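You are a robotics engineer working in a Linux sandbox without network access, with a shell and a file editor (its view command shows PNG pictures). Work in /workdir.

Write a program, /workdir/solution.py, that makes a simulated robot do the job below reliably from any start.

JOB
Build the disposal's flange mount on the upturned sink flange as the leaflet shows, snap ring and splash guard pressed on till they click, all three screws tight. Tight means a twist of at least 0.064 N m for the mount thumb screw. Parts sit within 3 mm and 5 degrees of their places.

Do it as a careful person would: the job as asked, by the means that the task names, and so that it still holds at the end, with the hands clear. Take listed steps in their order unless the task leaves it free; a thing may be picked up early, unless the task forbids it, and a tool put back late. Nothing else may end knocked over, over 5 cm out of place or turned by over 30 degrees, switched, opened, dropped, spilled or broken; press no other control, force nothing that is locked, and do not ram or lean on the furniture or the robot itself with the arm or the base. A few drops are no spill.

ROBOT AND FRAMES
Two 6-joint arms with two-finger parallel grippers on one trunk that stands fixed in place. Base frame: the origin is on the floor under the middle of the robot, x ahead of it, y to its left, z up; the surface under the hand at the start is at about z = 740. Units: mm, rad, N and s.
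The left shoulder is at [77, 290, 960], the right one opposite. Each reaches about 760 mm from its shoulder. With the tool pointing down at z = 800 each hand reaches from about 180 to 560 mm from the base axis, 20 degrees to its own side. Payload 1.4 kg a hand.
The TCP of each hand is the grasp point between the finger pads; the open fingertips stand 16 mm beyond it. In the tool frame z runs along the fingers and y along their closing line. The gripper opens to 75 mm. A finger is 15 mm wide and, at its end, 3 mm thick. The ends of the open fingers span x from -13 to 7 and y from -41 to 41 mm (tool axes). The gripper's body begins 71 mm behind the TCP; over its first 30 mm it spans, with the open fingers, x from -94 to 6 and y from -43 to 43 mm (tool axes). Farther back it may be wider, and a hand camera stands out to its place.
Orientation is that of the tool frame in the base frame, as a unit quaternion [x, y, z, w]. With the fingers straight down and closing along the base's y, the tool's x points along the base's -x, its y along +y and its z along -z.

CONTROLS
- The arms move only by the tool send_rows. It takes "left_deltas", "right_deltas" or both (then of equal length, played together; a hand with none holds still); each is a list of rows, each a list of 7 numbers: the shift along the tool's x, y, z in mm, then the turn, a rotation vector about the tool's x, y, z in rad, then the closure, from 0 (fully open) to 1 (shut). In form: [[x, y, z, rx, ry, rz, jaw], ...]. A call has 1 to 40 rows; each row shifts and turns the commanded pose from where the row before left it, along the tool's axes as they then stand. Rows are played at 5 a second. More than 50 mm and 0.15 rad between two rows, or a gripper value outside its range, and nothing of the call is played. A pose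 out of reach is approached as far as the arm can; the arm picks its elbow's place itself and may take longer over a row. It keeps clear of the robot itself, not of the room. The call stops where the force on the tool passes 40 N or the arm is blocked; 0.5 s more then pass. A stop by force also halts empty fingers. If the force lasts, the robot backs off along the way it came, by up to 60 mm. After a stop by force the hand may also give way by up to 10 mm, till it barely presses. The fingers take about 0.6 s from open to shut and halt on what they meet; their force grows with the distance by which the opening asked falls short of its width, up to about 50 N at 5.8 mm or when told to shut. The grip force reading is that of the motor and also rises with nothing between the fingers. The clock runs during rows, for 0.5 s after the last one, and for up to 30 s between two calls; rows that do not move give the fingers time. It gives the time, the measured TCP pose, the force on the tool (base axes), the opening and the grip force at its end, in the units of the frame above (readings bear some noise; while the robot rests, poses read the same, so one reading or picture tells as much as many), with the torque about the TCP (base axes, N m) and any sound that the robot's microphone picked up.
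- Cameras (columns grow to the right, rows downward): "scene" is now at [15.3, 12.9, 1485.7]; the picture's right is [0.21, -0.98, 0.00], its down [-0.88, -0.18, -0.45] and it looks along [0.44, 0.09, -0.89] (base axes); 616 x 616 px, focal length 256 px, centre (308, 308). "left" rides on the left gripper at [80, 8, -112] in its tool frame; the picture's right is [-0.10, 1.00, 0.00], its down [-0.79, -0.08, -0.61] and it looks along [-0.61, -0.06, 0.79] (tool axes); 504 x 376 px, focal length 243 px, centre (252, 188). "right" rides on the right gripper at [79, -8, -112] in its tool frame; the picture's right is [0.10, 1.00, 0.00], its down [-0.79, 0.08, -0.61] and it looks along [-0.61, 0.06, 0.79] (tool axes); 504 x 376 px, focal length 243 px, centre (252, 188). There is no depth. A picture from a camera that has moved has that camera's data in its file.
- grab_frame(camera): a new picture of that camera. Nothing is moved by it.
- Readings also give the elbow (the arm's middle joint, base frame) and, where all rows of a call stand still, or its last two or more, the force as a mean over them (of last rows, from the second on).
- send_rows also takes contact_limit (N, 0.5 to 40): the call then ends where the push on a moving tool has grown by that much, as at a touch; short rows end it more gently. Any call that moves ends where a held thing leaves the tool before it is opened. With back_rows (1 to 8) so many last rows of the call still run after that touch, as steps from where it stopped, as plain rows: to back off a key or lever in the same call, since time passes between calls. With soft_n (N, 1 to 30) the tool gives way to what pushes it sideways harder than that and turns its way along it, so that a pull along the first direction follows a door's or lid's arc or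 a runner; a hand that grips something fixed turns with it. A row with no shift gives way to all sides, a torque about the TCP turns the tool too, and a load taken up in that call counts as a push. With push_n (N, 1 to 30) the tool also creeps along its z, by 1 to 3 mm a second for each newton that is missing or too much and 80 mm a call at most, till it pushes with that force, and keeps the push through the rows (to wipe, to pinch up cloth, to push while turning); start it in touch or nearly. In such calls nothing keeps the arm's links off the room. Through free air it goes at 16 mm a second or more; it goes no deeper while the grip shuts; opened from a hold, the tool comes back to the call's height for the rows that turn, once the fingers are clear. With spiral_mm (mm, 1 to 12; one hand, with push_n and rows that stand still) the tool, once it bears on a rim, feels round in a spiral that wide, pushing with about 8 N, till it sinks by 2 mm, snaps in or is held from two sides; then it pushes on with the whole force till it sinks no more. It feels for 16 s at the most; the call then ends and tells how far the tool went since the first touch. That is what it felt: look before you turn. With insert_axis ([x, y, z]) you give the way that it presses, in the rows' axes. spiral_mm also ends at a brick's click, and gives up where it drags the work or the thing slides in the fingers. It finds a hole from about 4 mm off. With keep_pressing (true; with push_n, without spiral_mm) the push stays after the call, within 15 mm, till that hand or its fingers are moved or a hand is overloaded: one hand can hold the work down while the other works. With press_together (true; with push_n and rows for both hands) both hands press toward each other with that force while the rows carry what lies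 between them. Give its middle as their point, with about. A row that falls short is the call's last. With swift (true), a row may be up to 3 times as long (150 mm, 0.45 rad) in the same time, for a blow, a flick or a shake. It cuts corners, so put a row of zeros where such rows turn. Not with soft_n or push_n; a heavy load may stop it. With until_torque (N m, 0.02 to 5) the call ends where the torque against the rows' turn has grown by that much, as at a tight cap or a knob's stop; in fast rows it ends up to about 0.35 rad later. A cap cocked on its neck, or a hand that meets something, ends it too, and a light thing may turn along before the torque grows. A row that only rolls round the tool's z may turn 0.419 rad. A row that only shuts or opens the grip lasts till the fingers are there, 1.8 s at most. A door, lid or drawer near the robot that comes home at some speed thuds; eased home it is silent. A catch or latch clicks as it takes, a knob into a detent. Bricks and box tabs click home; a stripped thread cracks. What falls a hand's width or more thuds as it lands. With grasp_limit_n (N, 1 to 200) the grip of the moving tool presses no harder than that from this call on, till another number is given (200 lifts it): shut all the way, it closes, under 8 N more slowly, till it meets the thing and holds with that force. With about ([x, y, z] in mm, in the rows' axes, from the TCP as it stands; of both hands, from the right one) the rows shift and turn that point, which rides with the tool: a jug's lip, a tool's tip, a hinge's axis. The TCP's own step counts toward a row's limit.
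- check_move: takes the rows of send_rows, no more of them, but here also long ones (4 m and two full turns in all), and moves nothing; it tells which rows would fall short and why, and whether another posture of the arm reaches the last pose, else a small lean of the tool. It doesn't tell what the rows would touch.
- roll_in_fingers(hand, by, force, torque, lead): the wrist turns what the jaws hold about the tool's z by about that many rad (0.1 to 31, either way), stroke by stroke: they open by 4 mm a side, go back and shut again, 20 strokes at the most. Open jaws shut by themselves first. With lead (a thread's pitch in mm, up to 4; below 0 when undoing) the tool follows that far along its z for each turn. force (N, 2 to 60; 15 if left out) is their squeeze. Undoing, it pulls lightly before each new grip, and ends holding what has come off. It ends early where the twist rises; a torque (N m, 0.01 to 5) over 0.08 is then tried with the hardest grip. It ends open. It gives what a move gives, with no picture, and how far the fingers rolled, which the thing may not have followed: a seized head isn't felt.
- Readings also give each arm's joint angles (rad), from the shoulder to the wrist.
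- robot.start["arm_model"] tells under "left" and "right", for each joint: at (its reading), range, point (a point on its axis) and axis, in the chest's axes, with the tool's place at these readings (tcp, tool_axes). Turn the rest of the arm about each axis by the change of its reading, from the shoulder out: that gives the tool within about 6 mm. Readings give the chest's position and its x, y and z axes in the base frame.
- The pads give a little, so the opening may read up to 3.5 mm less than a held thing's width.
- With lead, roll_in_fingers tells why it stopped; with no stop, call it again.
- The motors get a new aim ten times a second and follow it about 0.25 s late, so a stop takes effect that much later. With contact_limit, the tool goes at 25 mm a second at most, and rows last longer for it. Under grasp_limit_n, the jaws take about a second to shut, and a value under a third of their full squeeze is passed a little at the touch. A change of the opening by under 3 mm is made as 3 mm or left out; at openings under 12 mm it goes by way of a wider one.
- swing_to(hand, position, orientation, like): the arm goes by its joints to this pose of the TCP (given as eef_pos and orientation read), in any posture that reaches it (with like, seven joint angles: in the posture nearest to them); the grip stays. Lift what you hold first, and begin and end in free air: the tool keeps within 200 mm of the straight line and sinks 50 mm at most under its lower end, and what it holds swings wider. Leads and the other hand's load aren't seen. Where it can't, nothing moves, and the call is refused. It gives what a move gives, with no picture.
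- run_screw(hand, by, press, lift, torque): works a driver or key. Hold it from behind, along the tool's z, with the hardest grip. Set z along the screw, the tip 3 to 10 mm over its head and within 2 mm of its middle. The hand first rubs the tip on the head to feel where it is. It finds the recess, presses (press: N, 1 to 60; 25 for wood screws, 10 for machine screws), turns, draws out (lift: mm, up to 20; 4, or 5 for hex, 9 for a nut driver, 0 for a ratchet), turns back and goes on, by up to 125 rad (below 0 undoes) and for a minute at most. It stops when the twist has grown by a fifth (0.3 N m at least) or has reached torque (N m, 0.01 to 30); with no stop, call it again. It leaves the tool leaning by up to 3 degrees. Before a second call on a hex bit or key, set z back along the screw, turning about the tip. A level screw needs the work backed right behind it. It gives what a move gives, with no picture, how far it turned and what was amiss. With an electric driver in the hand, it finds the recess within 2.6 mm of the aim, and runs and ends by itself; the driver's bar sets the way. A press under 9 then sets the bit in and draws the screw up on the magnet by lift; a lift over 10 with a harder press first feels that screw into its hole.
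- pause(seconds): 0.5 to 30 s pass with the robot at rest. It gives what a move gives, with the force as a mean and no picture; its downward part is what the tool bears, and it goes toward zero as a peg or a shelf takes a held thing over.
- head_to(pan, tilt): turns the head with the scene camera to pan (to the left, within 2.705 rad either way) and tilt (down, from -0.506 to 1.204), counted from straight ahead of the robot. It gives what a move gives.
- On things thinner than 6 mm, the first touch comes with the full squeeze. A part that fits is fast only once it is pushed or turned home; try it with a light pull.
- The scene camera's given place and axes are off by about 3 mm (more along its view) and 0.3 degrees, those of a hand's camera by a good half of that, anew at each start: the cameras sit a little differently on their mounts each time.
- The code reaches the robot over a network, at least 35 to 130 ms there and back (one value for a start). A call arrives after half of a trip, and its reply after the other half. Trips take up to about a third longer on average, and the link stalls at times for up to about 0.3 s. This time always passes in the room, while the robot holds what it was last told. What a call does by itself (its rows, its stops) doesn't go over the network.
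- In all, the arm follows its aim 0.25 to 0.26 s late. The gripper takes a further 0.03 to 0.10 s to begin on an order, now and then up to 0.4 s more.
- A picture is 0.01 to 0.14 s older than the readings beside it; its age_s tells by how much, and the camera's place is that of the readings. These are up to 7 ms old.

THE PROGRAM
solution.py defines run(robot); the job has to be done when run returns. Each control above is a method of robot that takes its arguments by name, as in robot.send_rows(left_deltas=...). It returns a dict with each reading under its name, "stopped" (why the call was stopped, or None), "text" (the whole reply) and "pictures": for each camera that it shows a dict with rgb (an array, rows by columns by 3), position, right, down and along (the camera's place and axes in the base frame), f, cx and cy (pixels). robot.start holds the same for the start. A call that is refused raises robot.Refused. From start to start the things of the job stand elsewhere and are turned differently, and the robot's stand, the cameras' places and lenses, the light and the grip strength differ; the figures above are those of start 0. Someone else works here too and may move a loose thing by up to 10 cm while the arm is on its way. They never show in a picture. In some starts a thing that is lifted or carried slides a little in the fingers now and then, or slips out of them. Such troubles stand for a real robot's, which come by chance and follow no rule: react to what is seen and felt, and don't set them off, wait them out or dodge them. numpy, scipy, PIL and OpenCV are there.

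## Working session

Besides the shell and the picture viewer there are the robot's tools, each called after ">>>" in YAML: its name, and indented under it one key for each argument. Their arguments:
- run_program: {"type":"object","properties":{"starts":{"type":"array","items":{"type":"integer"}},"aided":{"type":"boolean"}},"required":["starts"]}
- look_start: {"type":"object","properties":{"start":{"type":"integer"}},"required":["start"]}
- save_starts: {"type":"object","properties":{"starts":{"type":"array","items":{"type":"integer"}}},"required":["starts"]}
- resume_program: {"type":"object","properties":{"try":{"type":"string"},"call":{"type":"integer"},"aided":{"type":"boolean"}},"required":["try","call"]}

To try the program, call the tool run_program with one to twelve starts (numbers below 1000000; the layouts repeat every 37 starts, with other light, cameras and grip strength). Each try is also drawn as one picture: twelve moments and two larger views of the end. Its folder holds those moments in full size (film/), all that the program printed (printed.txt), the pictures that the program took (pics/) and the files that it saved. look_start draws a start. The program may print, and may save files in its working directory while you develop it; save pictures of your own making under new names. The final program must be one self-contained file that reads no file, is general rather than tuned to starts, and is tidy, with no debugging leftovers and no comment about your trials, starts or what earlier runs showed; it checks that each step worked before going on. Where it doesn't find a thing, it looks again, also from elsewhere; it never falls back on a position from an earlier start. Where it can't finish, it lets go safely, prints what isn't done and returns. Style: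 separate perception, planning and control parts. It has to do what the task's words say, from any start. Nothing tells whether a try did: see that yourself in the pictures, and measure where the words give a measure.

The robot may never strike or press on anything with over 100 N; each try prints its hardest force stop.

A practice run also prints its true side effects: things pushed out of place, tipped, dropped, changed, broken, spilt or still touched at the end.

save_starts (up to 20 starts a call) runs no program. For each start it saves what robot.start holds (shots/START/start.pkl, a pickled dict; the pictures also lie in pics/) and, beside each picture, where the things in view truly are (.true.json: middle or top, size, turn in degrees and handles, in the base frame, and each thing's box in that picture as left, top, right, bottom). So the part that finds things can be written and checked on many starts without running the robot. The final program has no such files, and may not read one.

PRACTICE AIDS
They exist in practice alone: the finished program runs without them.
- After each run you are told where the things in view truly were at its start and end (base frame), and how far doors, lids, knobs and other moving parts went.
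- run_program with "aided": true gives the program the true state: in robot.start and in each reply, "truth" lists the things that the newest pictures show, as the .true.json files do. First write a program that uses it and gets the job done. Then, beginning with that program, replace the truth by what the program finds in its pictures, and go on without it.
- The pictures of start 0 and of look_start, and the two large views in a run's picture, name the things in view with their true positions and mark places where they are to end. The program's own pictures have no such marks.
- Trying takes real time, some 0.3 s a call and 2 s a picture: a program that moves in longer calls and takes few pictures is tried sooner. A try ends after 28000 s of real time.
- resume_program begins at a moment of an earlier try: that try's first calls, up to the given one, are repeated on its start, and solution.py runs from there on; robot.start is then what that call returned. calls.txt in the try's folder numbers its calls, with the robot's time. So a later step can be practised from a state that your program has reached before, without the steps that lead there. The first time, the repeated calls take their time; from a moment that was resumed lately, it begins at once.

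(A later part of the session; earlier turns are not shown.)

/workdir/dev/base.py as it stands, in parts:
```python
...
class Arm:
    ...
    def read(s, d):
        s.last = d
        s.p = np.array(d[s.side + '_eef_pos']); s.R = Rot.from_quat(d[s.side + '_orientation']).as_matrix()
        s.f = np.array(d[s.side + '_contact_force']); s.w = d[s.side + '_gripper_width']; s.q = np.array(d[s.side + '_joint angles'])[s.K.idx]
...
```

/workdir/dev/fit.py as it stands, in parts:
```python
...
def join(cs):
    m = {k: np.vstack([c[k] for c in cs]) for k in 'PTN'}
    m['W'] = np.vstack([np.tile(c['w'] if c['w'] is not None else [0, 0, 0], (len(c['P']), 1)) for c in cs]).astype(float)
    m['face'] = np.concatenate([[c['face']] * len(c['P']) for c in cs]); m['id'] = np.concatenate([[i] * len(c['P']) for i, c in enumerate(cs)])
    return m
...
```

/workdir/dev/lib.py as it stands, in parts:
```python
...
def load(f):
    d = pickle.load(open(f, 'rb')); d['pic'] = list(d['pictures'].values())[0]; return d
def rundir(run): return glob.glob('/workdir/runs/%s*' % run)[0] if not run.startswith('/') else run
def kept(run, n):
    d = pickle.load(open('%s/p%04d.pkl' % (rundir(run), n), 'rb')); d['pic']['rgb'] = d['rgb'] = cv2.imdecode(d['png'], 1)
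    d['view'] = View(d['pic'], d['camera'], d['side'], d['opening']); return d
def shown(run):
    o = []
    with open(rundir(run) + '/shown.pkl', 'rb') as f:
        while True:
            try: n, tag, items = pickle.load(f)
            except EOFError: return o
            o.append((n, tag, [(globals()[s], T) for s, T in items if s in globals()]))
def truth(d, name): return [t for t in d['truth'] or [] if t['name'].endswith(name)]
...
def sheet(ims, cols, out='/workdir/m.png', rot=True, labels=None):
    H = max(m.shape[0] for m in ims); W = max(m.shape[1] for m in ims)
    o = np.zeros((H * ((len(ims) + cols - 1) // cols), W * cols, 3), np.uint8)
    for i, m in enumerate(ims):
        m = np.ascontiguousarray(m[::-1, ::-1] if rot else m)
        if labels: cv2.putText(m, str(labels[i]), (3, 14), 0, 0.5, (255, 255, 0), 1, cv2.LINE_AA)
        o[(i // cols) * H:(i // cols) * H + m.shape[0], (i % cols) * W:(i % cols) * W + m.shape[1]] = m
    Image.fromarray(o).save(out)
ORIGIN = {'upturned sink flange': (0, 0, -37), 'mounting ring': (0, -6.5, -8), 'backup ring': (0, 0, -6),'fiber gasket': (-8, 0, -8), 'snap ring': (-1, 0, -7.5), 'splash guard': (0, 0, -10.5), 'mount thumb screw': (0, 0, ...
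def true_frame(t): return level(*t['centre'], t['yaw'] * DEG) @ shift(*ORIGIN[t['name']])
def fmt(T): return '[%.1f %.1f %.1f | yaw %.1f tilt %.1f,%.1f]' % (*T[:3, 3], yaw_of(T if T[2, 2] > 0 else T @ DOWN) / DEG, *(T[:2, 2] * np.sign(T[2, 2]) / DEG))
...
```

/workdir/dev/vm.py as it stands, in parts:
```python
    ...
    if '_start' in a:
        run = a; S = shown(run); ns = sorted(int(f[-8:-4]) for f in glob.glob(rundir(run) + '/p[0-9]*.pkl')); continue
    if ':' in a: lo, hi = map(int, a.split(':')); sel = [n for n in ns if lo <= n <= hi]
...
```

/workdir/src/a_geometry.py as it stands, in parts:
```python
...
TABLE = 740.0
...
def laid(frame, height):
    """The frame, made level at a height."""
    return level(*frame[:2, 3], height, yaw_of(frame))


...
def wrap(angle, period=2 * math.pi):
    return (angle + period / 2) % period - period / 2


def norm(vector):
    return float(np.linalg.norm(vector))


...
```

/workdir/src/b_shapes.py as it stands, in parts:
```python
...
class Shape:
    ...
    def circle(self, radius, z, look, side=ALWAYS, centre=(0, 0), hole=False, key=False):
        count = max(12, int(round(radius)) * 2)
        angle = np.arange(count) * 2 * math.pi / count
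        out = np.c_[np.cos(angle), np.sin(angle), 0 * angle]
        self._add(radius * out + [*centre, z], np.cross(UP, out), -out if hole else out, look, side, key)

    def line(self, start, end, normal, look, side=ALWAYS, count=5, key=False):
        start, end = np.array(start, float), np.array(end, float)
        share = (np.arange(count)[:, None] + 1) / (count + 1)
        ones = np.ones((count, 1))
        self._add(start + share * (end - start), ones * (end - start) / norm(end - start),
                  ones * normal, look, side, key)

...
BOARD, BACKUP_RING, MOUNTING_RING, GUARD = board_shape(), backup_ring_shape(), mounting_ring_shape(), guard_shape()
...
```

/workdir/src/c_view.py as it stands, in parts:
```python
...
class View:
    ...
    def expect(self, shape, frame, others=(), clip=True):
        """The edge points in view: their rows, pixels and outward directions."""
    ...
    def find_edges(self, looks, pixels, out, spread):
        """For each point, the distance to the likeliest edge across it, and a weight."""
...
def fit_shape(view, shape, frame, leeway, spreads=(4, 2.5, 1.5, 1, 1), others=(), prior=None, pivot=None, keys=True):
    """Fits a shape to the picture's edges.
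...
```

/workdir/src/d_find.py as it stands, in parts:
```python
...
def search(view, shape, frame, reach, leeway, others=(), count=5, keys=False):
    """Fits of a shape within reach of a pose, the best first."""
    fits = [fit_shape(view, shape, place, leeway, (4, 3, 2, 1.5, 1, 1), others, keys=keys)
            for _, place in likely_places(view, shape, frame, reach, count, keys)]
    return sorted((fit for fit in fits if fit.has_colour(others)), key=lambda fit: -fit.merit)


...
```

View /workdir/m.png

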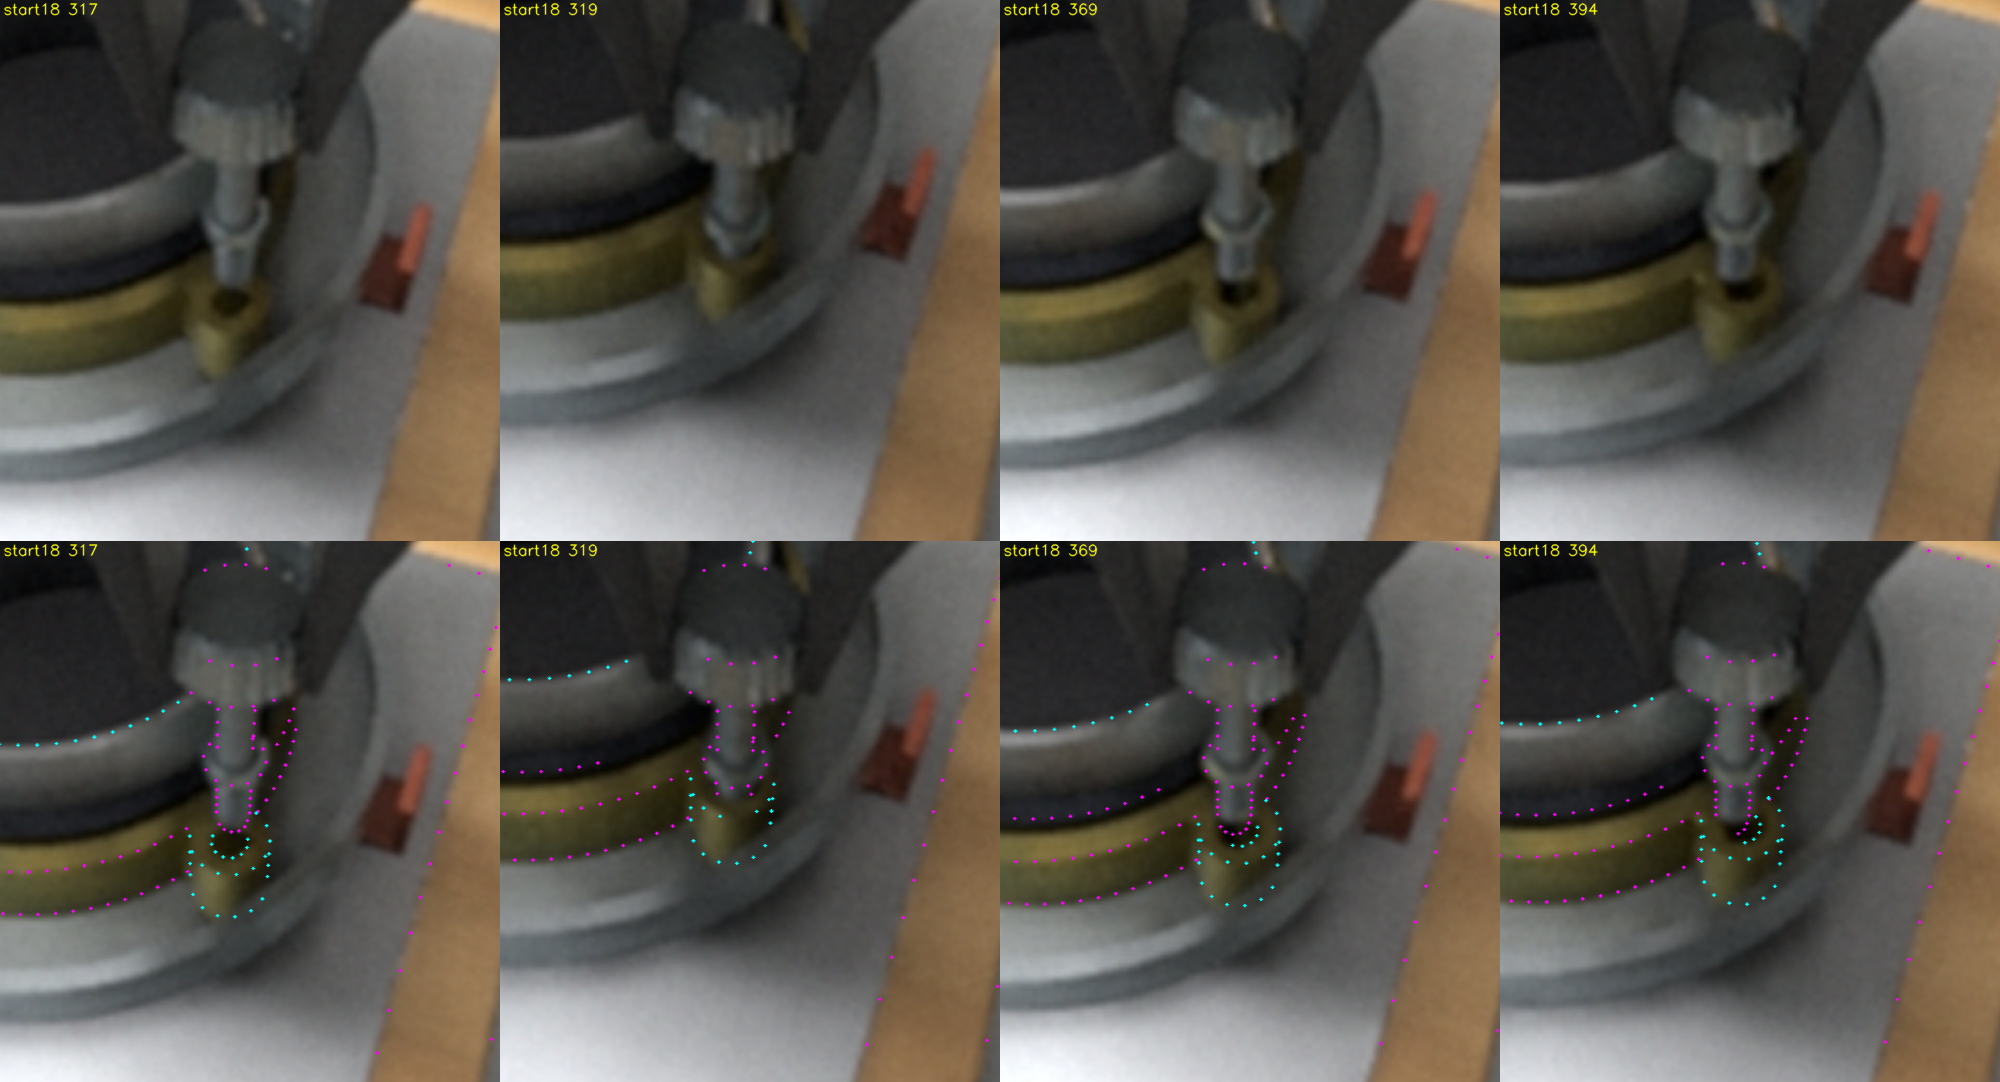

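```bash
cd /workdir; cat > dev/s1.py <<'E'
import re,sys,glob
for f in sorted(glob.glob('runs/%s_start*/out.txt'%sys.argv[1])):
    on=False; print(f)
    for l in open(f):
        if 'CHECKPOINT' in l: on='put in screw' in l; on and print('  ',l.strip())
        if not on: continue
        if 'held thumb' in l: held=l; 
        if ' lugs ' in l: lugs=l
        if ' plan ' in l or 'TROUBLE' in l or 'goal' in l: print('     ',l.strip()[:120])
        if ' over ' in l:
            m=re.search(r'over \[(\S+) (\S+) (\S+) .*tilt (\S+),(\S+)\] f (.*)',l); n=l.split()[0]
            z=float(m[3]); t=re.findall(r'\((\S+) (\S+) (\S+) y\S+ t(\d+)\)',held); t=max(t,key=lambda a:float(a[2])) if t else ''
            print('      %s %s est %s %s %s tilt %s,%s f %s  true %s'%(n,'   ' if z>58.5 else '-->',m[1],m[2],m[3],m[4],m[5],m[6],' '.join(t)), re.search(r'sup \S+',held)[0], re.search(r'key \S+',lugs)[0])
E
python3 dev/s1.py 040 | awk '/start18|start31/{skip=1} /start0|start1\/|start13|start24|start5|start7/{skip=0} !skip' | cut -c1-130 | head -230; python3 - <<'E'
exec(open('/workdir/dev/lib.py').read())
print(truth(kept('040_start18',317),'screw'))
E
```

```text
runs/040_start0/out.txt
   246 CHECKPOINT put in screw 1 t=353
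      251    plan right 0.13819635700804422 [0.7 -0.7 55.5 | yaw -45.0 tilt -0.0,0.0] turned False
      269    goal 195.0 0.09601365055546696
      278     est 0.3 0.7 61.7 tilt 0.4,-0.4 f [-0.8  0.5  0.6]  true 1 55 62 2 sup 0.75 key 0.61
      280 --> est -1.6 0.9 47.7 tilt 0.3,-0.2 f [-0.7  0.8  0.9]  true 1 56 48 0 sup 0.77 key 0.60
   377 CHECKPOINT put in screw 2 t=614
      382    plan right 0.1 [-0.0 -0.4 55.7 | yaw 90.0 tilt -0.0,-9.9] turned False
      399    goal 0.0 0.0
      408     est 0.8 -0.0 60.2 tilt -0.5,0.4 f [ 0.2 -0.9  0.4]  true -53 -20 58 1 sup 0.78 key 0.67
      410 --> est 0.8 -3.0 48.6 tilt -0.6,1.4 f [1.3 1.4 4.9]  true -53 -19 48 0 sup 0.81 key 0.64
      416     est -0.7 1.1 61.6 tilt 0.2,-0.1 f [ 0.1 -0.4  0.9]  true -50 -25 52 2 sup 0.70 key 0.70
      425     est 0.5 -0.3 64.4 tilt 0.1,0.3 f [1.6 1.8 6. ]  true -52 -24 56 1 sup 0.65 key 0.64
      427     est 0.2 1.4 63.4 tilt -0.1,-2.9 f [ 0.8  0.1 10.8]  true -52 -24 56 2 sup 0.66 key 0.69
      437     est -0.5 0.5 61.8 tilt 0.4,-0.5 f [0.2 0.2 0.2]  true -53 -19 60 1 sup 0.74 key 0.67
      439 --> est 0.7 -2.1 48.4 tilt -0.5,0.7 f [1.2 0.2 4.6]  true -54 -18 48 0 sup 0.82 key 0.57
   524 CHECKPOINT put in screw 3 t=897
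      529    plan right 1.2 [-0.0 -3.0 55.9 | yaw 90.0 tilt -0.0,-26.0] turned False
      544    goal 239.99999999999997 0.0
      555     est 1.2 1.6 62.3 tilt -0.2,0.3 f [-0.8 -0.3 -0.5]  true 49 -32 62 3 sup 0.78 key 0.47
      562     est -0.6 -0.2 61.0 tilt 0.0,0.5 f [-1.3 -2.4  0.4]  true 50 -30 60 3 sup 0.73 key 0.24
      564 --> est 0.3 -0.5 48.2 tilt -0.1,-1.2 f [1.2 1.9 3. ]  true 49 -30 48 0 sup 0.79 key 0.33
runs/040_start1/out.txt
   304 CHECKPOINT put in screw 1 t=422
      309    plan right 0.5 [-0.0 1.9 55.8 | yaw -90.0 tilt -0.0,19.6] turned False
      326    goal 270.0 0.0
      337     est -1.6 -0.6 60.1 tilt 0.0,-0.2 f [1.9 1.  0. ]  true -45 -27 58 2 sup 0.78 key 0.69
      340     est -0.1 -0.2 61.3 tilt -0.0,0.1 f [-0.3  0.1  0.7]  true -47 -26 58 2 sup 0.79 key 0.67
      342 --> est -0.8 3.8 49.0 tilt 0.3,-1.1 f [-0.4 -0.7  4.2]  true -49 -28 48 0 sup 0.77 key 0.50
      352     est 2.1 -3.7 67.0 tilt -0.5,2.2 f [0.3 0.6 5.4]  true -42 -20 60 2 sup 0.80 key 0.73
      361     est 2.2 -2.0 67.3 tilt -0.6,0.8 f [0.4 0.7 8.6]  true -43 -21 60 1 sup 0.75 key 0.77
      370     est 1.6 1.2 62.7 tilt -0.5,-0.9 f [-1.7 -2.4  4.5]  true -45 -23 56 2 sup 0.78 key 0.68
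      379     est -0.4 0.2 63.0 tilt 0.0,1.5 f [1.2 0.7 6.1]  true -45 -25 56 2 sup 0.79 key 0.68
      381     est 0.9 -1.4 63.2 tilt -0.3,1.1 f [-2.  -3.1  5.5]  true -43 -23 56 2 sup 0.84 key 0.73
      391     est 1.8 1.6 61.2 tilt -0.4,-1.2 f [-0.7  0.5 -0.7]  true -50 -26 60 4 sup 0.76 key 0.67
      400     est 0.6 1.3 59.0 tilt 0.3,0.4 f [-0.5 -0.9  0.2]  true -50 -27 58 2 sup 0.77 key 0.68
      409     est -1.4 -0.3 61.3 tilt -0.1,0.0 f [-0.9 -0.9 -0.2]  true -47 -28 60 2 sup 0.82 key 0.69
      418     est -0.9 0.9 60.0 tilt -0.1,-0.2 f [1.3 0.7 0.5]  true -49 -28 58 2 sup 0.79 key 0.71
      420 --> est -0.7 0.6 48.4 tilt -0.1,2.4 f [-2.  -1.8  2.8]  true -49 -28 48 0 sup 0.78 key 0.54
   506 CHECKPOINT put in screw 2 t=778
      511    plan right 1.2 [-0.0 3.0 55.9 | yaw -90.0 tilt -0.0,26.0] turned False
      527    goal 165.0 0.0
      538     est -1.0 -0.3 61.7 tilt 0.5,-0.3 f [ 0.3 -0.1  0.6]  true 41 -40 60 3 sup 0.79 key 0.70
      547 --> est -0.7 1.1 58.2 tilt 0.2,-0.3 f [-0.4  0.1  0.5]  true 41 -41 56 3 sup 0.81 key 0.65
      556     est 0.4 0.2 61.8 tilt 0.1,0.0 f [ 0.6  0.2 -0.3]  true 40 -39 60 2 sup 0.78 key 0.77
      558 --> est -0.3 1.3 48.5 tilt -0.2,1.3 f [ 0.2 -0.6  3.4]  true 40 -40 48 0 sup 0.85 key 0.62
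   666 CHECKPOINT put in screw 3 t=1065
      671    plan right 2.9199042272320597 [-1.1 4.2 56.0 | yaw -75.0 tilt -8.5,31.7] turned False
      691    goal 59.99999999999999 0.5267604418792822
      695    goal 59.99999999999999 0.7850548003985365
      698    goal 59.99999999999999 0.936471618499525
      700    goal 59.99999999999999 1.086901185942942
      703    goal 0.0 inf
      718 TROUBLE the thumb screw cannot be put on as it is held carry
      728    plan right 3.247396433771144 [-1.1 4.2 56.0 | yaw -75.0 tilt -8.5,31.7] turned False
      745    goal 0.0 inf
      762 TROUBLE the thumb screw cannot be put on as it is held carry
      776    plan right inf False turned False
      776    plan left inf False turned False
      776 TROUBLE the thumb screw lies where it cannot be taken put_on
      790    plan right inf False turned False
      790    plan left inf False turned False
      790 TROUBLE the thumb screw lies where it cannot be taken put_on
runs/040_start13/out.txt
   359 CHECKPOINT put in screw 1 t=498
      364    plan right 0.39084232763011106 [-0.0 0.4 55.7 | yaw -90.0 tilt -0.0,9.9] turned False
      379    goal 255.0 0.27045858543358414
      392     est 0.3 1.1 61.5 tilt -0.0,-0.3 f [-1.3 -0.7 -0.2]  true 48 -28 60 1 sup 0.67 key 0.58
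      401     est -0.0 -0.3 62.1 tilt 1.0,0.4 f [ 0.5  0.1 -0.5]  true 47 -27 62 0 sup 0.62 key 0.55
      403 --> est 3.2 -1.8 55.9 tilt -0.1,1.1 f [1.2 0.2 5.2]  true 45 -29 56 1 sup 0.68 key 0.59
      413     est 1.2 0.1 61.0 tilt -0.4,-0.9 f [ 0.1  0.5 -0.2]  true 47 -28 60 2 sup 0.72 key 0.60
      418     est -0.8 0.0 61.4 tilt 0.6,0.0 f [ 0.3 -0.1  0.4]  true 48 -27 62 1 sup 0.66 key 0.60
      420 --> est -1.2 1.2 47.5 tilt -0.6,0.8 f [-0.5 -0.8  3. ]  true 48 -29 48 0 sup 0.59 key 0.55
   527 CHECKPOINT put in screw 2 t=831
      532    plan right 1.6043498047008529 [-0.0 3.0 55.9 | yaw -90.0 tilt -0.0,26.0] turned False
      549    goal 45.0 0.627919036413497
      562     est 2.8 1.8 60.1 tilt 0.2,-0.2 f [ 0.3 -1.   0.5]  true -58 -11 60 3 sup 0.80 key 0.45
      571     est 0.3 3.6 61.0 tilt -0.1,-1.3 f [ 0.  -1.  -0.9]  true -56 -9 62 3 sup 0.80 key 0.41
      580     est -0.3 2.6 58.7 tilt -0.0,0.0 f [-2.2 -1.7 -0.6]  true -55 -8 60 2 sup 0.81 key 0.40
      589     est 0.8 0.4 58.7 tilt -0.2,-0.5 f [-2.5 -1.3  0.6]  true -57 -8 58 2 sup 0.79 key 0.47
      591 --> est 0.7 -0.4 46.9 tilt -0.2,1.1 f [1.7 1.6 1.2]  true -58 -8 48 0 sup 0.70 key 0.33
   671 CHECKPOINT put in screw 3 t=1108
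      676    plan right 1.2 [-0.0 3.0 55.9 | yaw -90.0 tilt -0.0,26.0] turned False
      693    goal 150.0 0.031910493840881404
      706     est 1.4 4.1 59.7 tilt 0.2,-0.3 f [0.5 0.5 0.5]  true 14 53 58 2 sup 0.85 key 0.77
      715     est 0.5 1.5 59.8 tilt -0.2,-0.6 f [-0.8 -1.1 -0.7]  true 13 55 58 2 sup 0.88 key 0.71
      724 --> est 0.8 2.7 56.6 tilt -0.2,-0.0 f [-1.1 -1.2 -1.3]  true 14 54 56 2 sup 0.88 key 0.72
      733 --> est 1.1 3.1 57.9 tilt 0.2,-0.6 f [ 1.4  1.3 -0.6]  true 14 54 56 3 sup 0.83 key 0.81
      735 --> est -1.1 0.5 48.3 tilt 0.1,1.3 f [ 1.5 -0.1  0.9]  true 11 56 48 0 sup 0.81 key 0.66
runs/040_start24/out.txt
   267 CHECKPOINT put in screw 1 t=377
      272    plan right 0.5 [-0.0 1.9 55.8 | yaw -90.0 tilt -0.0,19.6] turned False
      289    goal 210.0 0.0
      300     est -0.7 -0.2 59.9 tilt 0.9,-0.2 f [1.7 1.  0.4]  true 48 -26 58 3 sup 0.81 key 0.70
      302 --> est -1.2 3.3 48.6 tilt 1.1,-0.6 f [-0.5  1.6  1.6]  true 48 -28 48 0 sup 0.71 key 0.65
      306     est 1.7 0.8 61.5 tilt -0.3,-0.7 f [-1.1 -1.3 -0.5]  true 47 -25 60 1 sup 0.81 key 0.68
      309     est 0.1 -0.3 60.4 tilt 0.0,0.5 f [ 0.6 -0.3  0.6]  true 48 -24 60 2 sup 0.83 key 0.66
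      311 --> est -0.3 0.6 56.9 tilt 0.4,0.3 f [0.1 1.1 5.5]  true 48 -25 56 1 sup 0.82 key 0.69
      321     est 0.3 0.8 62.0 tilt 0.1,-0.1 f [ 1.2 -0.2  0.7]  true 48 -26 62 1 sup 0.72 key 0.73
      323 --> est 1.4 -2.7 56.4 tilt -0.4,3.2 f [-0.9 -0.3  5.9]  true 47 -25 56 2 sup 0.80 key 0.71
      331     est -0.1 0.9 60.1 tilt 0.3,-0.5 f [0.7 0.3 0.1]  true 48 -27 60 2 sup 0.76 key 0.76
      333 --> est -0.6 0.5 48.2 tilt 0.4,1.1 f [-0.4 -0.9  1.7]  true 49 -27 48 0 sup 0.76 key 0.67
   413 CHECKPOINT put in screw 2 t=672
      418    plan right 2.5 [-1.1 4.2 56.0 | yaw -75.0 tilt -8.5,31.7] turned False
      435    goal 29.999999999999996 0.0
      448     est -1.6 1.8 61.6 tilt 0.7,-1.3 f [ 0.3 -1.4  0.3]  true -56 1 62 4 sup 0.81 key 0.58
      457     est -0.3 -1.7 61.2 tilt -0.5,2.2 f [ 0.8 -0.7  0.1]  true -57 2 60 2 sup 0.89 key 0.62
      464     est 0.3 1.1 59.1 tilt 0.2,-1.3 f [1.8 1.6 0.2]  true -58 1 58 5 sup 0.86 key 0.67
      467     est -0.3 1.4 60.1 tilt 0.7,-1.5 f [1.3 0.6 1.4]  true -58 1 60 3 sup 0.79 key 0.47
      469 --> est -0.1 0.7 47.8 tilt 0.2,1.4 f [0.2 1.1 2.2]  true -58 1 48 0 sup 0.78 key 0.37
   548 CHECKPOINT put in screw 3 t=934
      553    plan right 1.2 [-0.0 -3.0 55.9 | yaw 90.0 tilt -0.0,-26.0] turned False
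      568    goal 330.0 0.0
      581     est 1.6 2.5 63.8 tilt 0.6,-1.0 f [-0.3  1.   0. ]  true 30 52 62 2 sup 0.81 key 0.86
      590 --> est 0.9 1.4 57.1 tilt -0.7,0.4 f [-2.8 -3.7 -0.2]  true 29 50 56 3 sup 0.76 key 0.56
      599     est 0.0 -1.6 59.6 tilt -0.2,0.2 f [-2.3 -1.9 -0.8]  true 30 48 58 3 sup 0.83 key 0.79
      608     est -0.8 0.7 60.6 tilt -0.1,0.5 f [ 0.  -0.9  0.3]  true 28 49 60 2 sup 0.80 key 0.66
      610 --> est -0.1 1.3 56.6 tilt -0.1,-0.8 f [1.2 1.2 3.9]  true 29 50 56 2 sup 0.81 key 0.81
      620     est -0.5 -1.1 59.0 tilt -0.3,0.0 f [2.4 2.5 0.8]  true 29 47 58 2 sup 0.81 key 0.88
      629     est -0.7 2.6 60.1 tilt 0.9,-0.6 f [-2.  -1.7  0.9]  true 29 50 60 2 sup 0.81 key 0.79
      638 --> est 0.5 -1.1 57.9 tilt -0.8,0.7 f [-2.1 -1.9 -0.5]  true 30 48 58 3 sup 0.80 key 0.67
      647     est 1.1 -1.0 60.0 tilt 0.2,0.4 f [-0.8 -0.5 -0.4]  true 31 48 60 2 sup 0.83 key 0.79
      649 --> est 0.4 -1.1 47.8 tilt 0.3,-1.4 f [0.  1.  0.5]  true 30 49 48 0 sup 0.82 key 0.53
runs/040_start5/out.txt
   334 CHECKPOINT put in screw 1 t=459
      338    plan right 0.0 [0.0 -1.0 55.5 | yaw -90.0 tilt -0.0,0.0] turned False
      355    goal 135.0 0.0
      362     est -0.4 -0.0 60.1 tilt 0.6,-0.4 f [-0.1  0.3  0.8]  true 50 -26 58 1 sup 0.68 key 0.73
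      364 --> est -0.2 1.4 49.4 tilt -0.7,0.0 f [-0.5  0.4  3.3]  true 50 -26 48 0 sup 0.76 key 0.69
   451 CHECKPOINT put in screw 2 t=695
      455    plan right 0.1 [-0.0 0.4 55.7 | yaw -90.0 tilt -0.0,9.9] turned False
      468    goal 0.0 0.0
      481     est -1.0 -0.6 59.1 tilt -0.4,0.3 f [-0.3 -0.2  0.5]  true -54 -13 58 1 sup 0.79 key 0.64
      484     est 0.3 0.0 59.9 tilt -0.3,-0.2 f [-0.8 -2.  -0.4]  true -56 -13 60 1 sup 0.78 key 0.66
      486 --> est 0.1 0.9 49.5 tilt 0.4,-0.1 f [ 1.   0.5 -0.1]  true -55 -13 50 2 sup 0.74 key 0.60
   574 CHECKPOINT put in screw 3 t=943
      579    plan right 0.1 [-0.0 0.4 55.7 | yaw -90.0 tilt -0.0,9.9] turned False
      596    goal 105.0 0.0
      609     est -0.6 1.4 61.7 tilt 0.2,-0.4 f [ 0.7 -0.3 -0.3]  true 37 45 60 1 sup 0.75 key 0.58
      612     est -0.5 -0.6 61.0 tilt -0.2,-0.1 f [ 0.3 -0.6  0. ]  true 37 46 60 1 sup 0.77 key 0.70
      614 --> est 0.2 2.3 48.4 tilt -0.2,-1.4 f [-0.8  0.1  4.5]  true 36 45 48 0 sup 0.81 key 0.63
runs/040_start7/out.txt
   313 CHECKPOINT put in screw 1 t=439
      318    plan right 0.0 [0.0 -1.0 55.5 | yaw -90.0 tilt -0.0,0.0] turned False
      335    goal 150.0 0.0
      344     est 1.0 -0.2 61.0 tilt -0.4,0.6 f [-0.1 -0.6  0.2]  true 51 -26 60 1 sup 0.69 key 0.70
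      353     est 0.4 0.0 59.6 tilt 0.1,0.1 f [ 0.3 -0.6 -0.1]  true 50 -27 58 1 sup 0.70 key 0.69
      355 --> est 0.9 -0.1 56.4 tilt 0.2,0.2 f [ 1.2 -0.6  7.2]  true 51 -26 56 1 sup 0.75 key 0.68
      365     est -0.8 0.1 60.6 tilt -0.6,-0.3 f [-0.8 -0.3  0.6]  true 51 -28 60 1 sup 0.69 key 0.67
      367 --> est -1.5 1.6 47.7 tilt 1.1,-0.4 f [ 0.2 -0.2  2.5]  true 50 -28 48 0 sup 0.76 key 0.55
[{'name': 'mount thumb screw', 'centre': [327.0, 52.0, 825.0], 'size': [20.0, 20.0, 50.0], 'yaw': 3.0, 'tilt': 1, 'foot_top_z': [800.0, 851.0]}]
```

```bash
cd /workdir; cat > dev/s2.py <<'E'
"""true yaws of the stack over time"""
exec(open('/workdir/dev/lib.py').read())
for run in sys.argv[1:]:
    print(run); last=None
    for f in sorted(glob.glob(rundir(run)+'/p[0-9]*.pkl')):
        t=pickle.load(open(f,'rb'))['truth'] or []; b=[x for x in t if x['name'].endswith('flange')]
        if not b: continue
        row=[]
        for n in ('fiber gasket','backup ring','mounting ring','snap ring','splash guard'):
            x=[x for x in t if x['name']==n and norm(np.subtract(x['centre'],b[0]['centre'])[:2])<15 and x['centre'][2]<820]
            row.append(round(wrap(x[0]['yaw']-b[0]['yaw'],360)) if x else 999)
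        row=np.array(row)
        if last is not None: row=np.where(row==999,last,row)
        if last is None or np.abs(row-last).max()>3: print('  ',f[-8:-4],row,b[0]['centre'][:2],b[0]['yaw']); last=row
E
python3 dev/s2.py 040_start1/ 040_start5 040_start7 040_start24 2>&1 | head -120; awk '$1>=455 && $1<=476' runs/040_start7/out.txt | grep -v "settle" | cut -c1-200
```

```text
040_start1/
040_start5
   0001 [999 999 999 999 999] [489.0, -24.0] -83.0
   0113 [  0 999 999 999 999] [410.0, -52.0] -82.0
   0160 [ -1 161 999 999 999] [410.0, -52.0] -82.0
   0227 [ -1 161   0 999 999] [410.0, -52.0] -82.0
   0305 [ -1 161   1   1 999] [410.0, -52.0] -82.0
   0389 [ -1 161  -4   1 999] [410.0, -52.0] -82.0
   0404 [ -1 161  -8   1 999] [410.0, -52.0] -82.0
   0451 [ -1 161 -15   1 999] [410.0, -52.0] -82.0
   0547 [  0 163 -19   1 999] [410.0, -52.0] -82.0
   0568 [  0 163 -31   1 999] [410.0, -52.0] -82.0
   0574 [  0 163 -39   1 999] [410.0, -52.0] -82.0
   0670 [  0 163 -35   1 999] [410.0, -52.0] -82.0
   0700 [  0 163 -31   1 999] [410.0, -52.0] -82.0
   0742 [  0 165 -25   1 999] [410.0, -52.0] -82.0
   0760 [  0 166 -18   1 999] [410.0, -52.0] -82.0
   0782 [  1 167 -12   1 999] [410.0, -52.0] -82.0
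   0791 [  1 168  -8   1 999] [410.0, -52.0] -82.0
   0802 [  1 169  -4   1 999] [410.0, -52.0] -82.0
   0836 [  1 169  -4   1  48] [410.0, -52.0] -82.0
040_start7
   0001 [999 999 999 999 999] [368.0, 29.0] -78.0
   0113 [ -1 999 999 999 999] [368.0, 29.0] -78.0
   0155 [  0  31 999 999 999] [368.0, 29.0] -78.0
   0202 [  0  31   0 999 999] [368.0, 29.0] -78.0
   0285 [  0  31   0   1 999] [368.0, 29.0] -78.0
   0385 [  0  31  -5   1 999] [368.0, 29.0] -78.0
   0401 [  0  30 -10   1 999] [368.0, 29.0] -78.0
   0417 [  0  31 -14   1 999] [368.0, 29.0] -78.0
   0427 [  0  31 -19   1 999] [368.0, 29.0] -78.0
   0432 [  0  31 -23   1 999] [368.0, 29.0] -78.0
   0446 [  0  30 -28   1 999] [368.0, 29.0] -78.0
   0458 [  0  30 -35   1 999] [368.0, 29.0] -78.0
   0464 [  0  30 -41   1 999] [368.0, 29.0] -78.0
040_start24
   0001 [999 999 999 999 999] [445.0, 88.0] -92.0
   0089 [ -1 999 999 999 999] [445.0, 88.0] -92.0
   0130 [  0 178 999 999 999] [445.0, 88.0] -92.0
   0175 [  0 179  -1 999 999] [445.0, 88.0] -92.0
   0235 [  0 179  -1   0 999] [445.0, 88.0] -92.0
   0362 [  0 179  -5   1 999] [445.0, 88.0] -92.0
   0372 [  0 179  -9   1 999] [445.0, 88.0] -92.0
   0382 [  0 179 -14   1 999] [445.0, 88.0] -92.0
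   0397 [  0 179 -19   1 999] [445.0, 88.0] -92.0
   0403 [  0 178 -25   1 999] [445.0, 88.0] -92.0
   0413 [  0 178 -29   1 999] [445.0, 88.0] -92.0
   0506 [  0 179 -24   1 999] [445.0, 88.0] -92.0
   0521 [  0 179 -20   1 999] [445.0, 88.0] -92.0
   0536 [  0 179 -16   1 999] [445.0, 88.0] -92.0
   0542 [  0 179 -24   1 999] [445.0, 88.0] -92.0
   0548 [  0 179 -33   1 999] [445.0, 88.0] -92.0
   0714 [  0 179 -28   1 999] [445.0, 88.0] -92.0
   0755 [  0 179 -23   1 999] [445.0, 89.0] -92.0
   0766 [   0 -180  -18    1  999] [445.0, 89.0] -92.0
   0777 [   0 -180  -11    1  999] [445.0, 89.0] -92.0
   0788 [   0 -179   -6    1  999] [445.0, 89.0] -92.0
   0797 [   0 -178   -2    1  999] [445.0, 89.0] -92.0
   0852 [   0 -178   -2    1  136] [445.0, 89.0] -92.0
 455    stroke h 41.5 axis [ 1.06  0.   17.76] open 18.7 18.4 turned 119 True drift [ 4.22 -4.05 -0.  ] end [-5.    3.7  -0.49] f [-1.1  0.9  1.4]
 458       track sup 0.67 share 0.58 key 0.86 [370.1 28.0 738.6 | yaw -78.0 tilt -0.8,1.2] TRUE (368 29 740 y-78 t0)
 458       lugs sup 0.50 key 0.44 first 0.44 n 17 [0.1 0.4 40.0 | yaw 85.0 tilt 0.0,0.0] TRUE (0 -0 40 y-35 t0)
 458       mounted thumb screw sup 0.67 share 0.81 [24.7 -50.5 41.1 | yaw -63.9 tilt 1.1,-0.2] TRUE (25 -51 42 y0 t0)
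 458    before stroke miss [0.7  1.97 1.48] fix [-1.58  1.84  1.62]
 460    [t=733 send_rows {'until_torque': 0.1}] ['stopped in row 4 (right hand): the torque grew by the amount asked; the commanded pose is now the measured one']
 461    stroke h 41.5 axis [-0.71 -0.   14.49] open 18.7 18.7 turned 9 True drift [ 3.85 -4.57 -0.  ] end [-1.49  4.65 -0.44] f [-0.2  0.  -0.2]
 464       track sup 0.60 share 0.71 key 0.79 [370.8 27.9 738.8 | yaw -77.9 tilt -0.8,1.4] TRUE (368 29 740 y-78 t0)
 464       board None TRUE (368 29 740 y-78 t0)
 464 TROUBLE the sink flange is no longer where it was see_screw
 470       board sup 0.91 merit 0.91 [371.8 28.8 738.7 | yaw -77.4 tilt -0.1,0.1] TRUE (368 29 740 y-78 t0)
 470    strokes right 0 27
 475       board None TRUE (368 29 740 y-78 t0)
 475 TROUBLE the sink flange is no longer where it was see_screw
```

```bash
cd /workdir; sed -i 's|def rundir(run): return .*|def rundir(run): return run if run.startswith("/") else "/workdir/runs/" + run if os.path.isdir("/workdir/runs/" + run) else glob.glob("/workdir/runs/%s*" % run)[0]|' dev/lib.py; python3 dev/s2.py 040_start1 | head -40; python3 dev/vm.py 3 f 040_start7 458 464 475 040_start13 222 460 
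```

```text
040_start1
   0001 [999 999 999 999 999] [487.0, 87.0] -18.0
   0106 [ 59 999 999 999 999] [466.0, 96.0] -17.0
   0145 [  60 -115  999  999  999] [466.0, 96.0] -17.0
   0194 [  60 -115    0  999  999] [466.0, 96.0] -17.0
   0273 [  60 -115    0    0  999] [466.0, 96.0] -17.0
   0446 [  60 -115   -5   -1  999] [467.0, 96.0] -17.0
   0461 [  60 -115  -10   -1  999] [467.0, 96.0] -17.0
   0481 [  60 -115  -14   -1  999] [467.0, 96.0] -17.0
   0584 [  60 -114  -10   -1  999] [467.0, 96.0] -17.0
   0604 [  60 -114   -6   -1  999] [467.0, 96.0] -17.0
   0614 [  60 -114   -2   -1  999] [467.0, 96.0] -17.0
   0710 [  59 -116   -8   -1  999] [467.0, 96.0] -17.0
```

View /workdir/m.png

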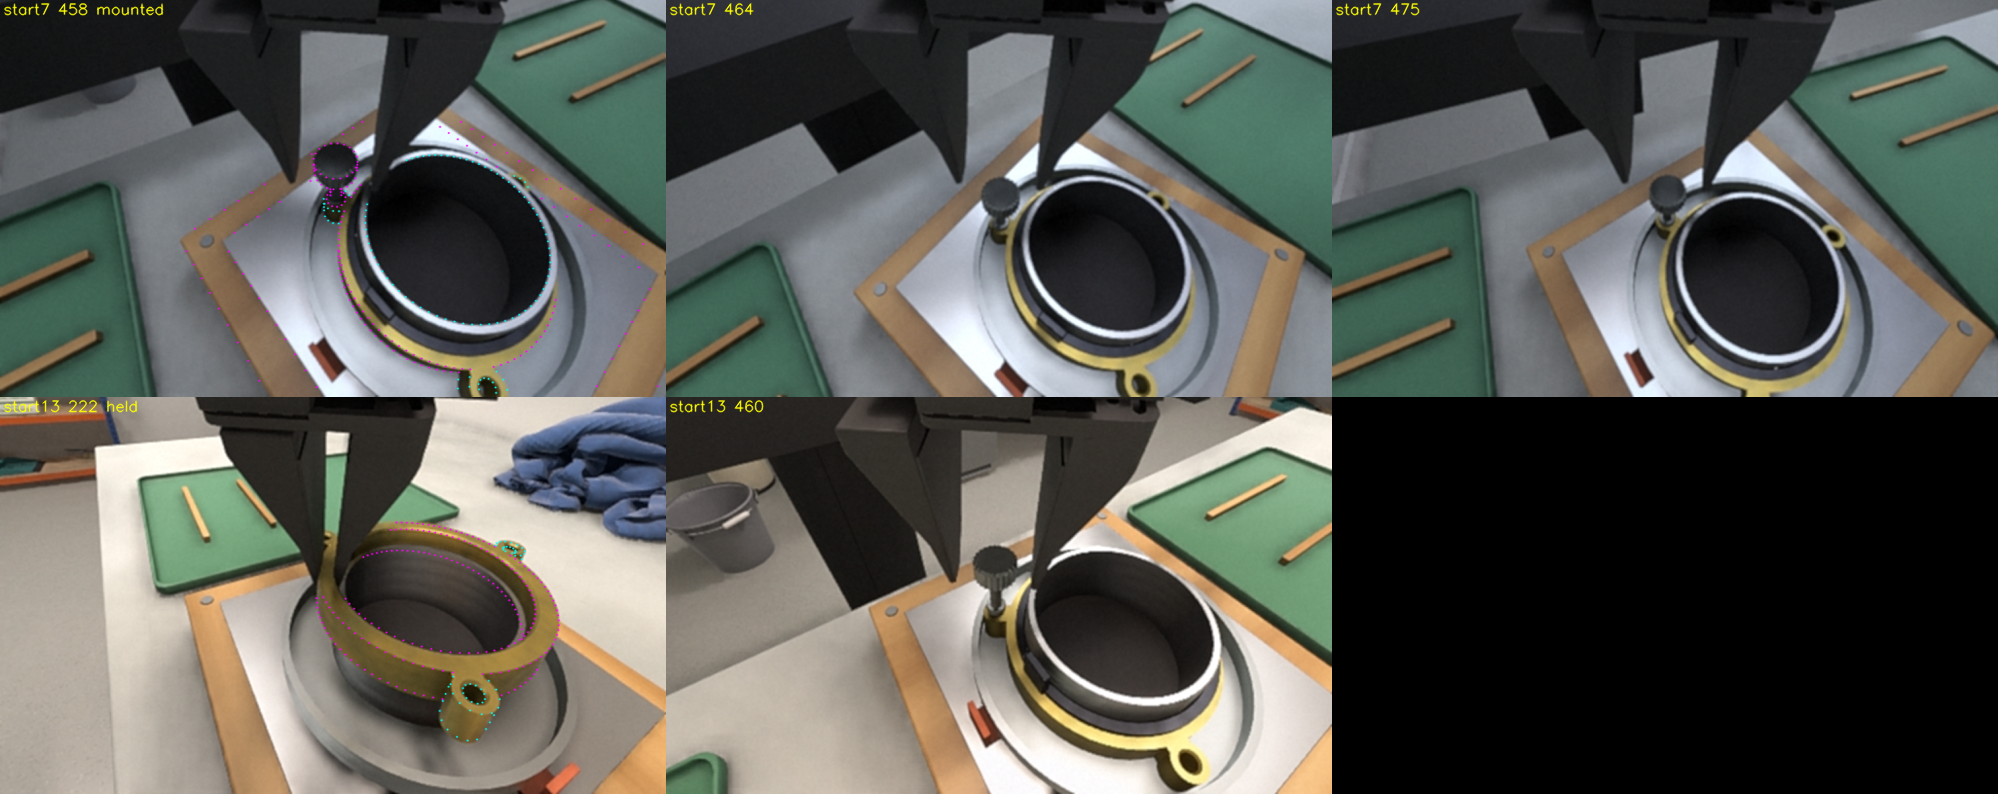

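```bash
cd /workdir; cat > dev/s3.py <<'E'
exec(open('/workdir/dev/lib.py').read())
ims=[];labels=[]
for run,n in (('040_start7',464),('040_start7',475),('040_start13',222),('040_start13',460)):
    d=kept(run,n); v=d['view']; S=shown(run); B=[T for m,t,i in S if m<n for s,T in i if s is BOARD][-1]
    others=[(s,T) for m,t,i in S if m==n for s,T in i if s is not BOARD]
    for lee,sp,pr in (([2, 2, 1, 0.006, 0.006, 0.008],(3,2,1.2,1),B),([6, 6, 4, 0.02, 0.02, 0.03],(4,2.5,1.5,1,1),laid(B,TABLE)),([30, 30, 15, 0.06, 0.06, 0.15],(8, 6, 4, 3, 2, 1.5, 1, 1),laid(B,TABLE))):
        f=fit_shape(v,BOARD,B,lee,sp,others,prior=pr); print(run,n,'%.2f %.2f %.2f'%(f.support,f.share,f.merit),fmt(f.frame))
    rows,px,out=v.expect(BOARD,f.frame,others); dist,st=v.find_edges(rows[:,9:12],px,out,2.5)
    im=cv2.resize(d['rgb'],None,fx=2,fy=2,interpolation=cv2.INTER_CUBIC)
    for p,o,dd,s in zip(px,out,dist,st):
        c=(0,255,0) if s>.3 and abs(dd)<.7 else (255,0,0) if s>.3 else (0,0,255)
        cv2.circle(im,tuple((p*2-.5).round().astype(int)),2,c,-1); cv2.line(im,tuple((p*2).astype(int)),tuple(((p+o*dd*6)*2).astype(int)),c,1)
    ims.append(im[:560]);labels.append(n)
sheet(ims,2,labels=labels)
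E
python3 dev/s3.py
```

```text
040_start7 464 0.57 0.75 0.56 [370.8 27.9 738.8 | yaw -77.9 tilt -0.8,1.4]
040_start7 464 0.52 0.74 0.51 [370.0 29.3 740.4 | yaw -77.2 tilt -0.4,-0.0]
040_start7 464 0.52 0.74 0.51 [370.1 29.3 740.6 | yaw -77.2 tilt -0.5,0.0]
040_start7 475 0.50 0.72 0.49 [368.9 29.7 739.2 | yaw -77.3 tilt -0.3,-0.1]
040_start7 475 0.51 0.72 0.49 [368.9 29.8 739.4 | yaw -77.2 tilt -0.3,-0.2]
040_start7 475 0.50 0.72 0.49 [369.1 29.9 739.7 | yaw -77.1 tilt -0.4,0.1]
040_start13 222 0.60 0.46 0.46 [487.6 32.9 741.7 | yaw -93.4 tilt -0.3,-0.2]
040_start13 222 0.63 0.44 0.48 [487.9 33.4 741.1 | yaw -93.4 tilt -1.0,-0.8]
040_start13 222 0.64 0.44 0.48 [488.1 33.5 740.9 | yaw -93.4 tilt -1.3,-1.1]
040_start13 460 0.54 0.62 0.49 [476.7 40.0 741.0 | yaw -92.0 tilt -0.3,-0.4]
040_start13 460 0.54 0.62 0.49 [476.7 40.0 741.0 | yaw -92.0 tilt -0.3,-0.4]
040_start13 460 0.55 0.62 0.49 [476.7 40.0 741.0 | yaw -92.0 tilt -0.3,-0.4]
```

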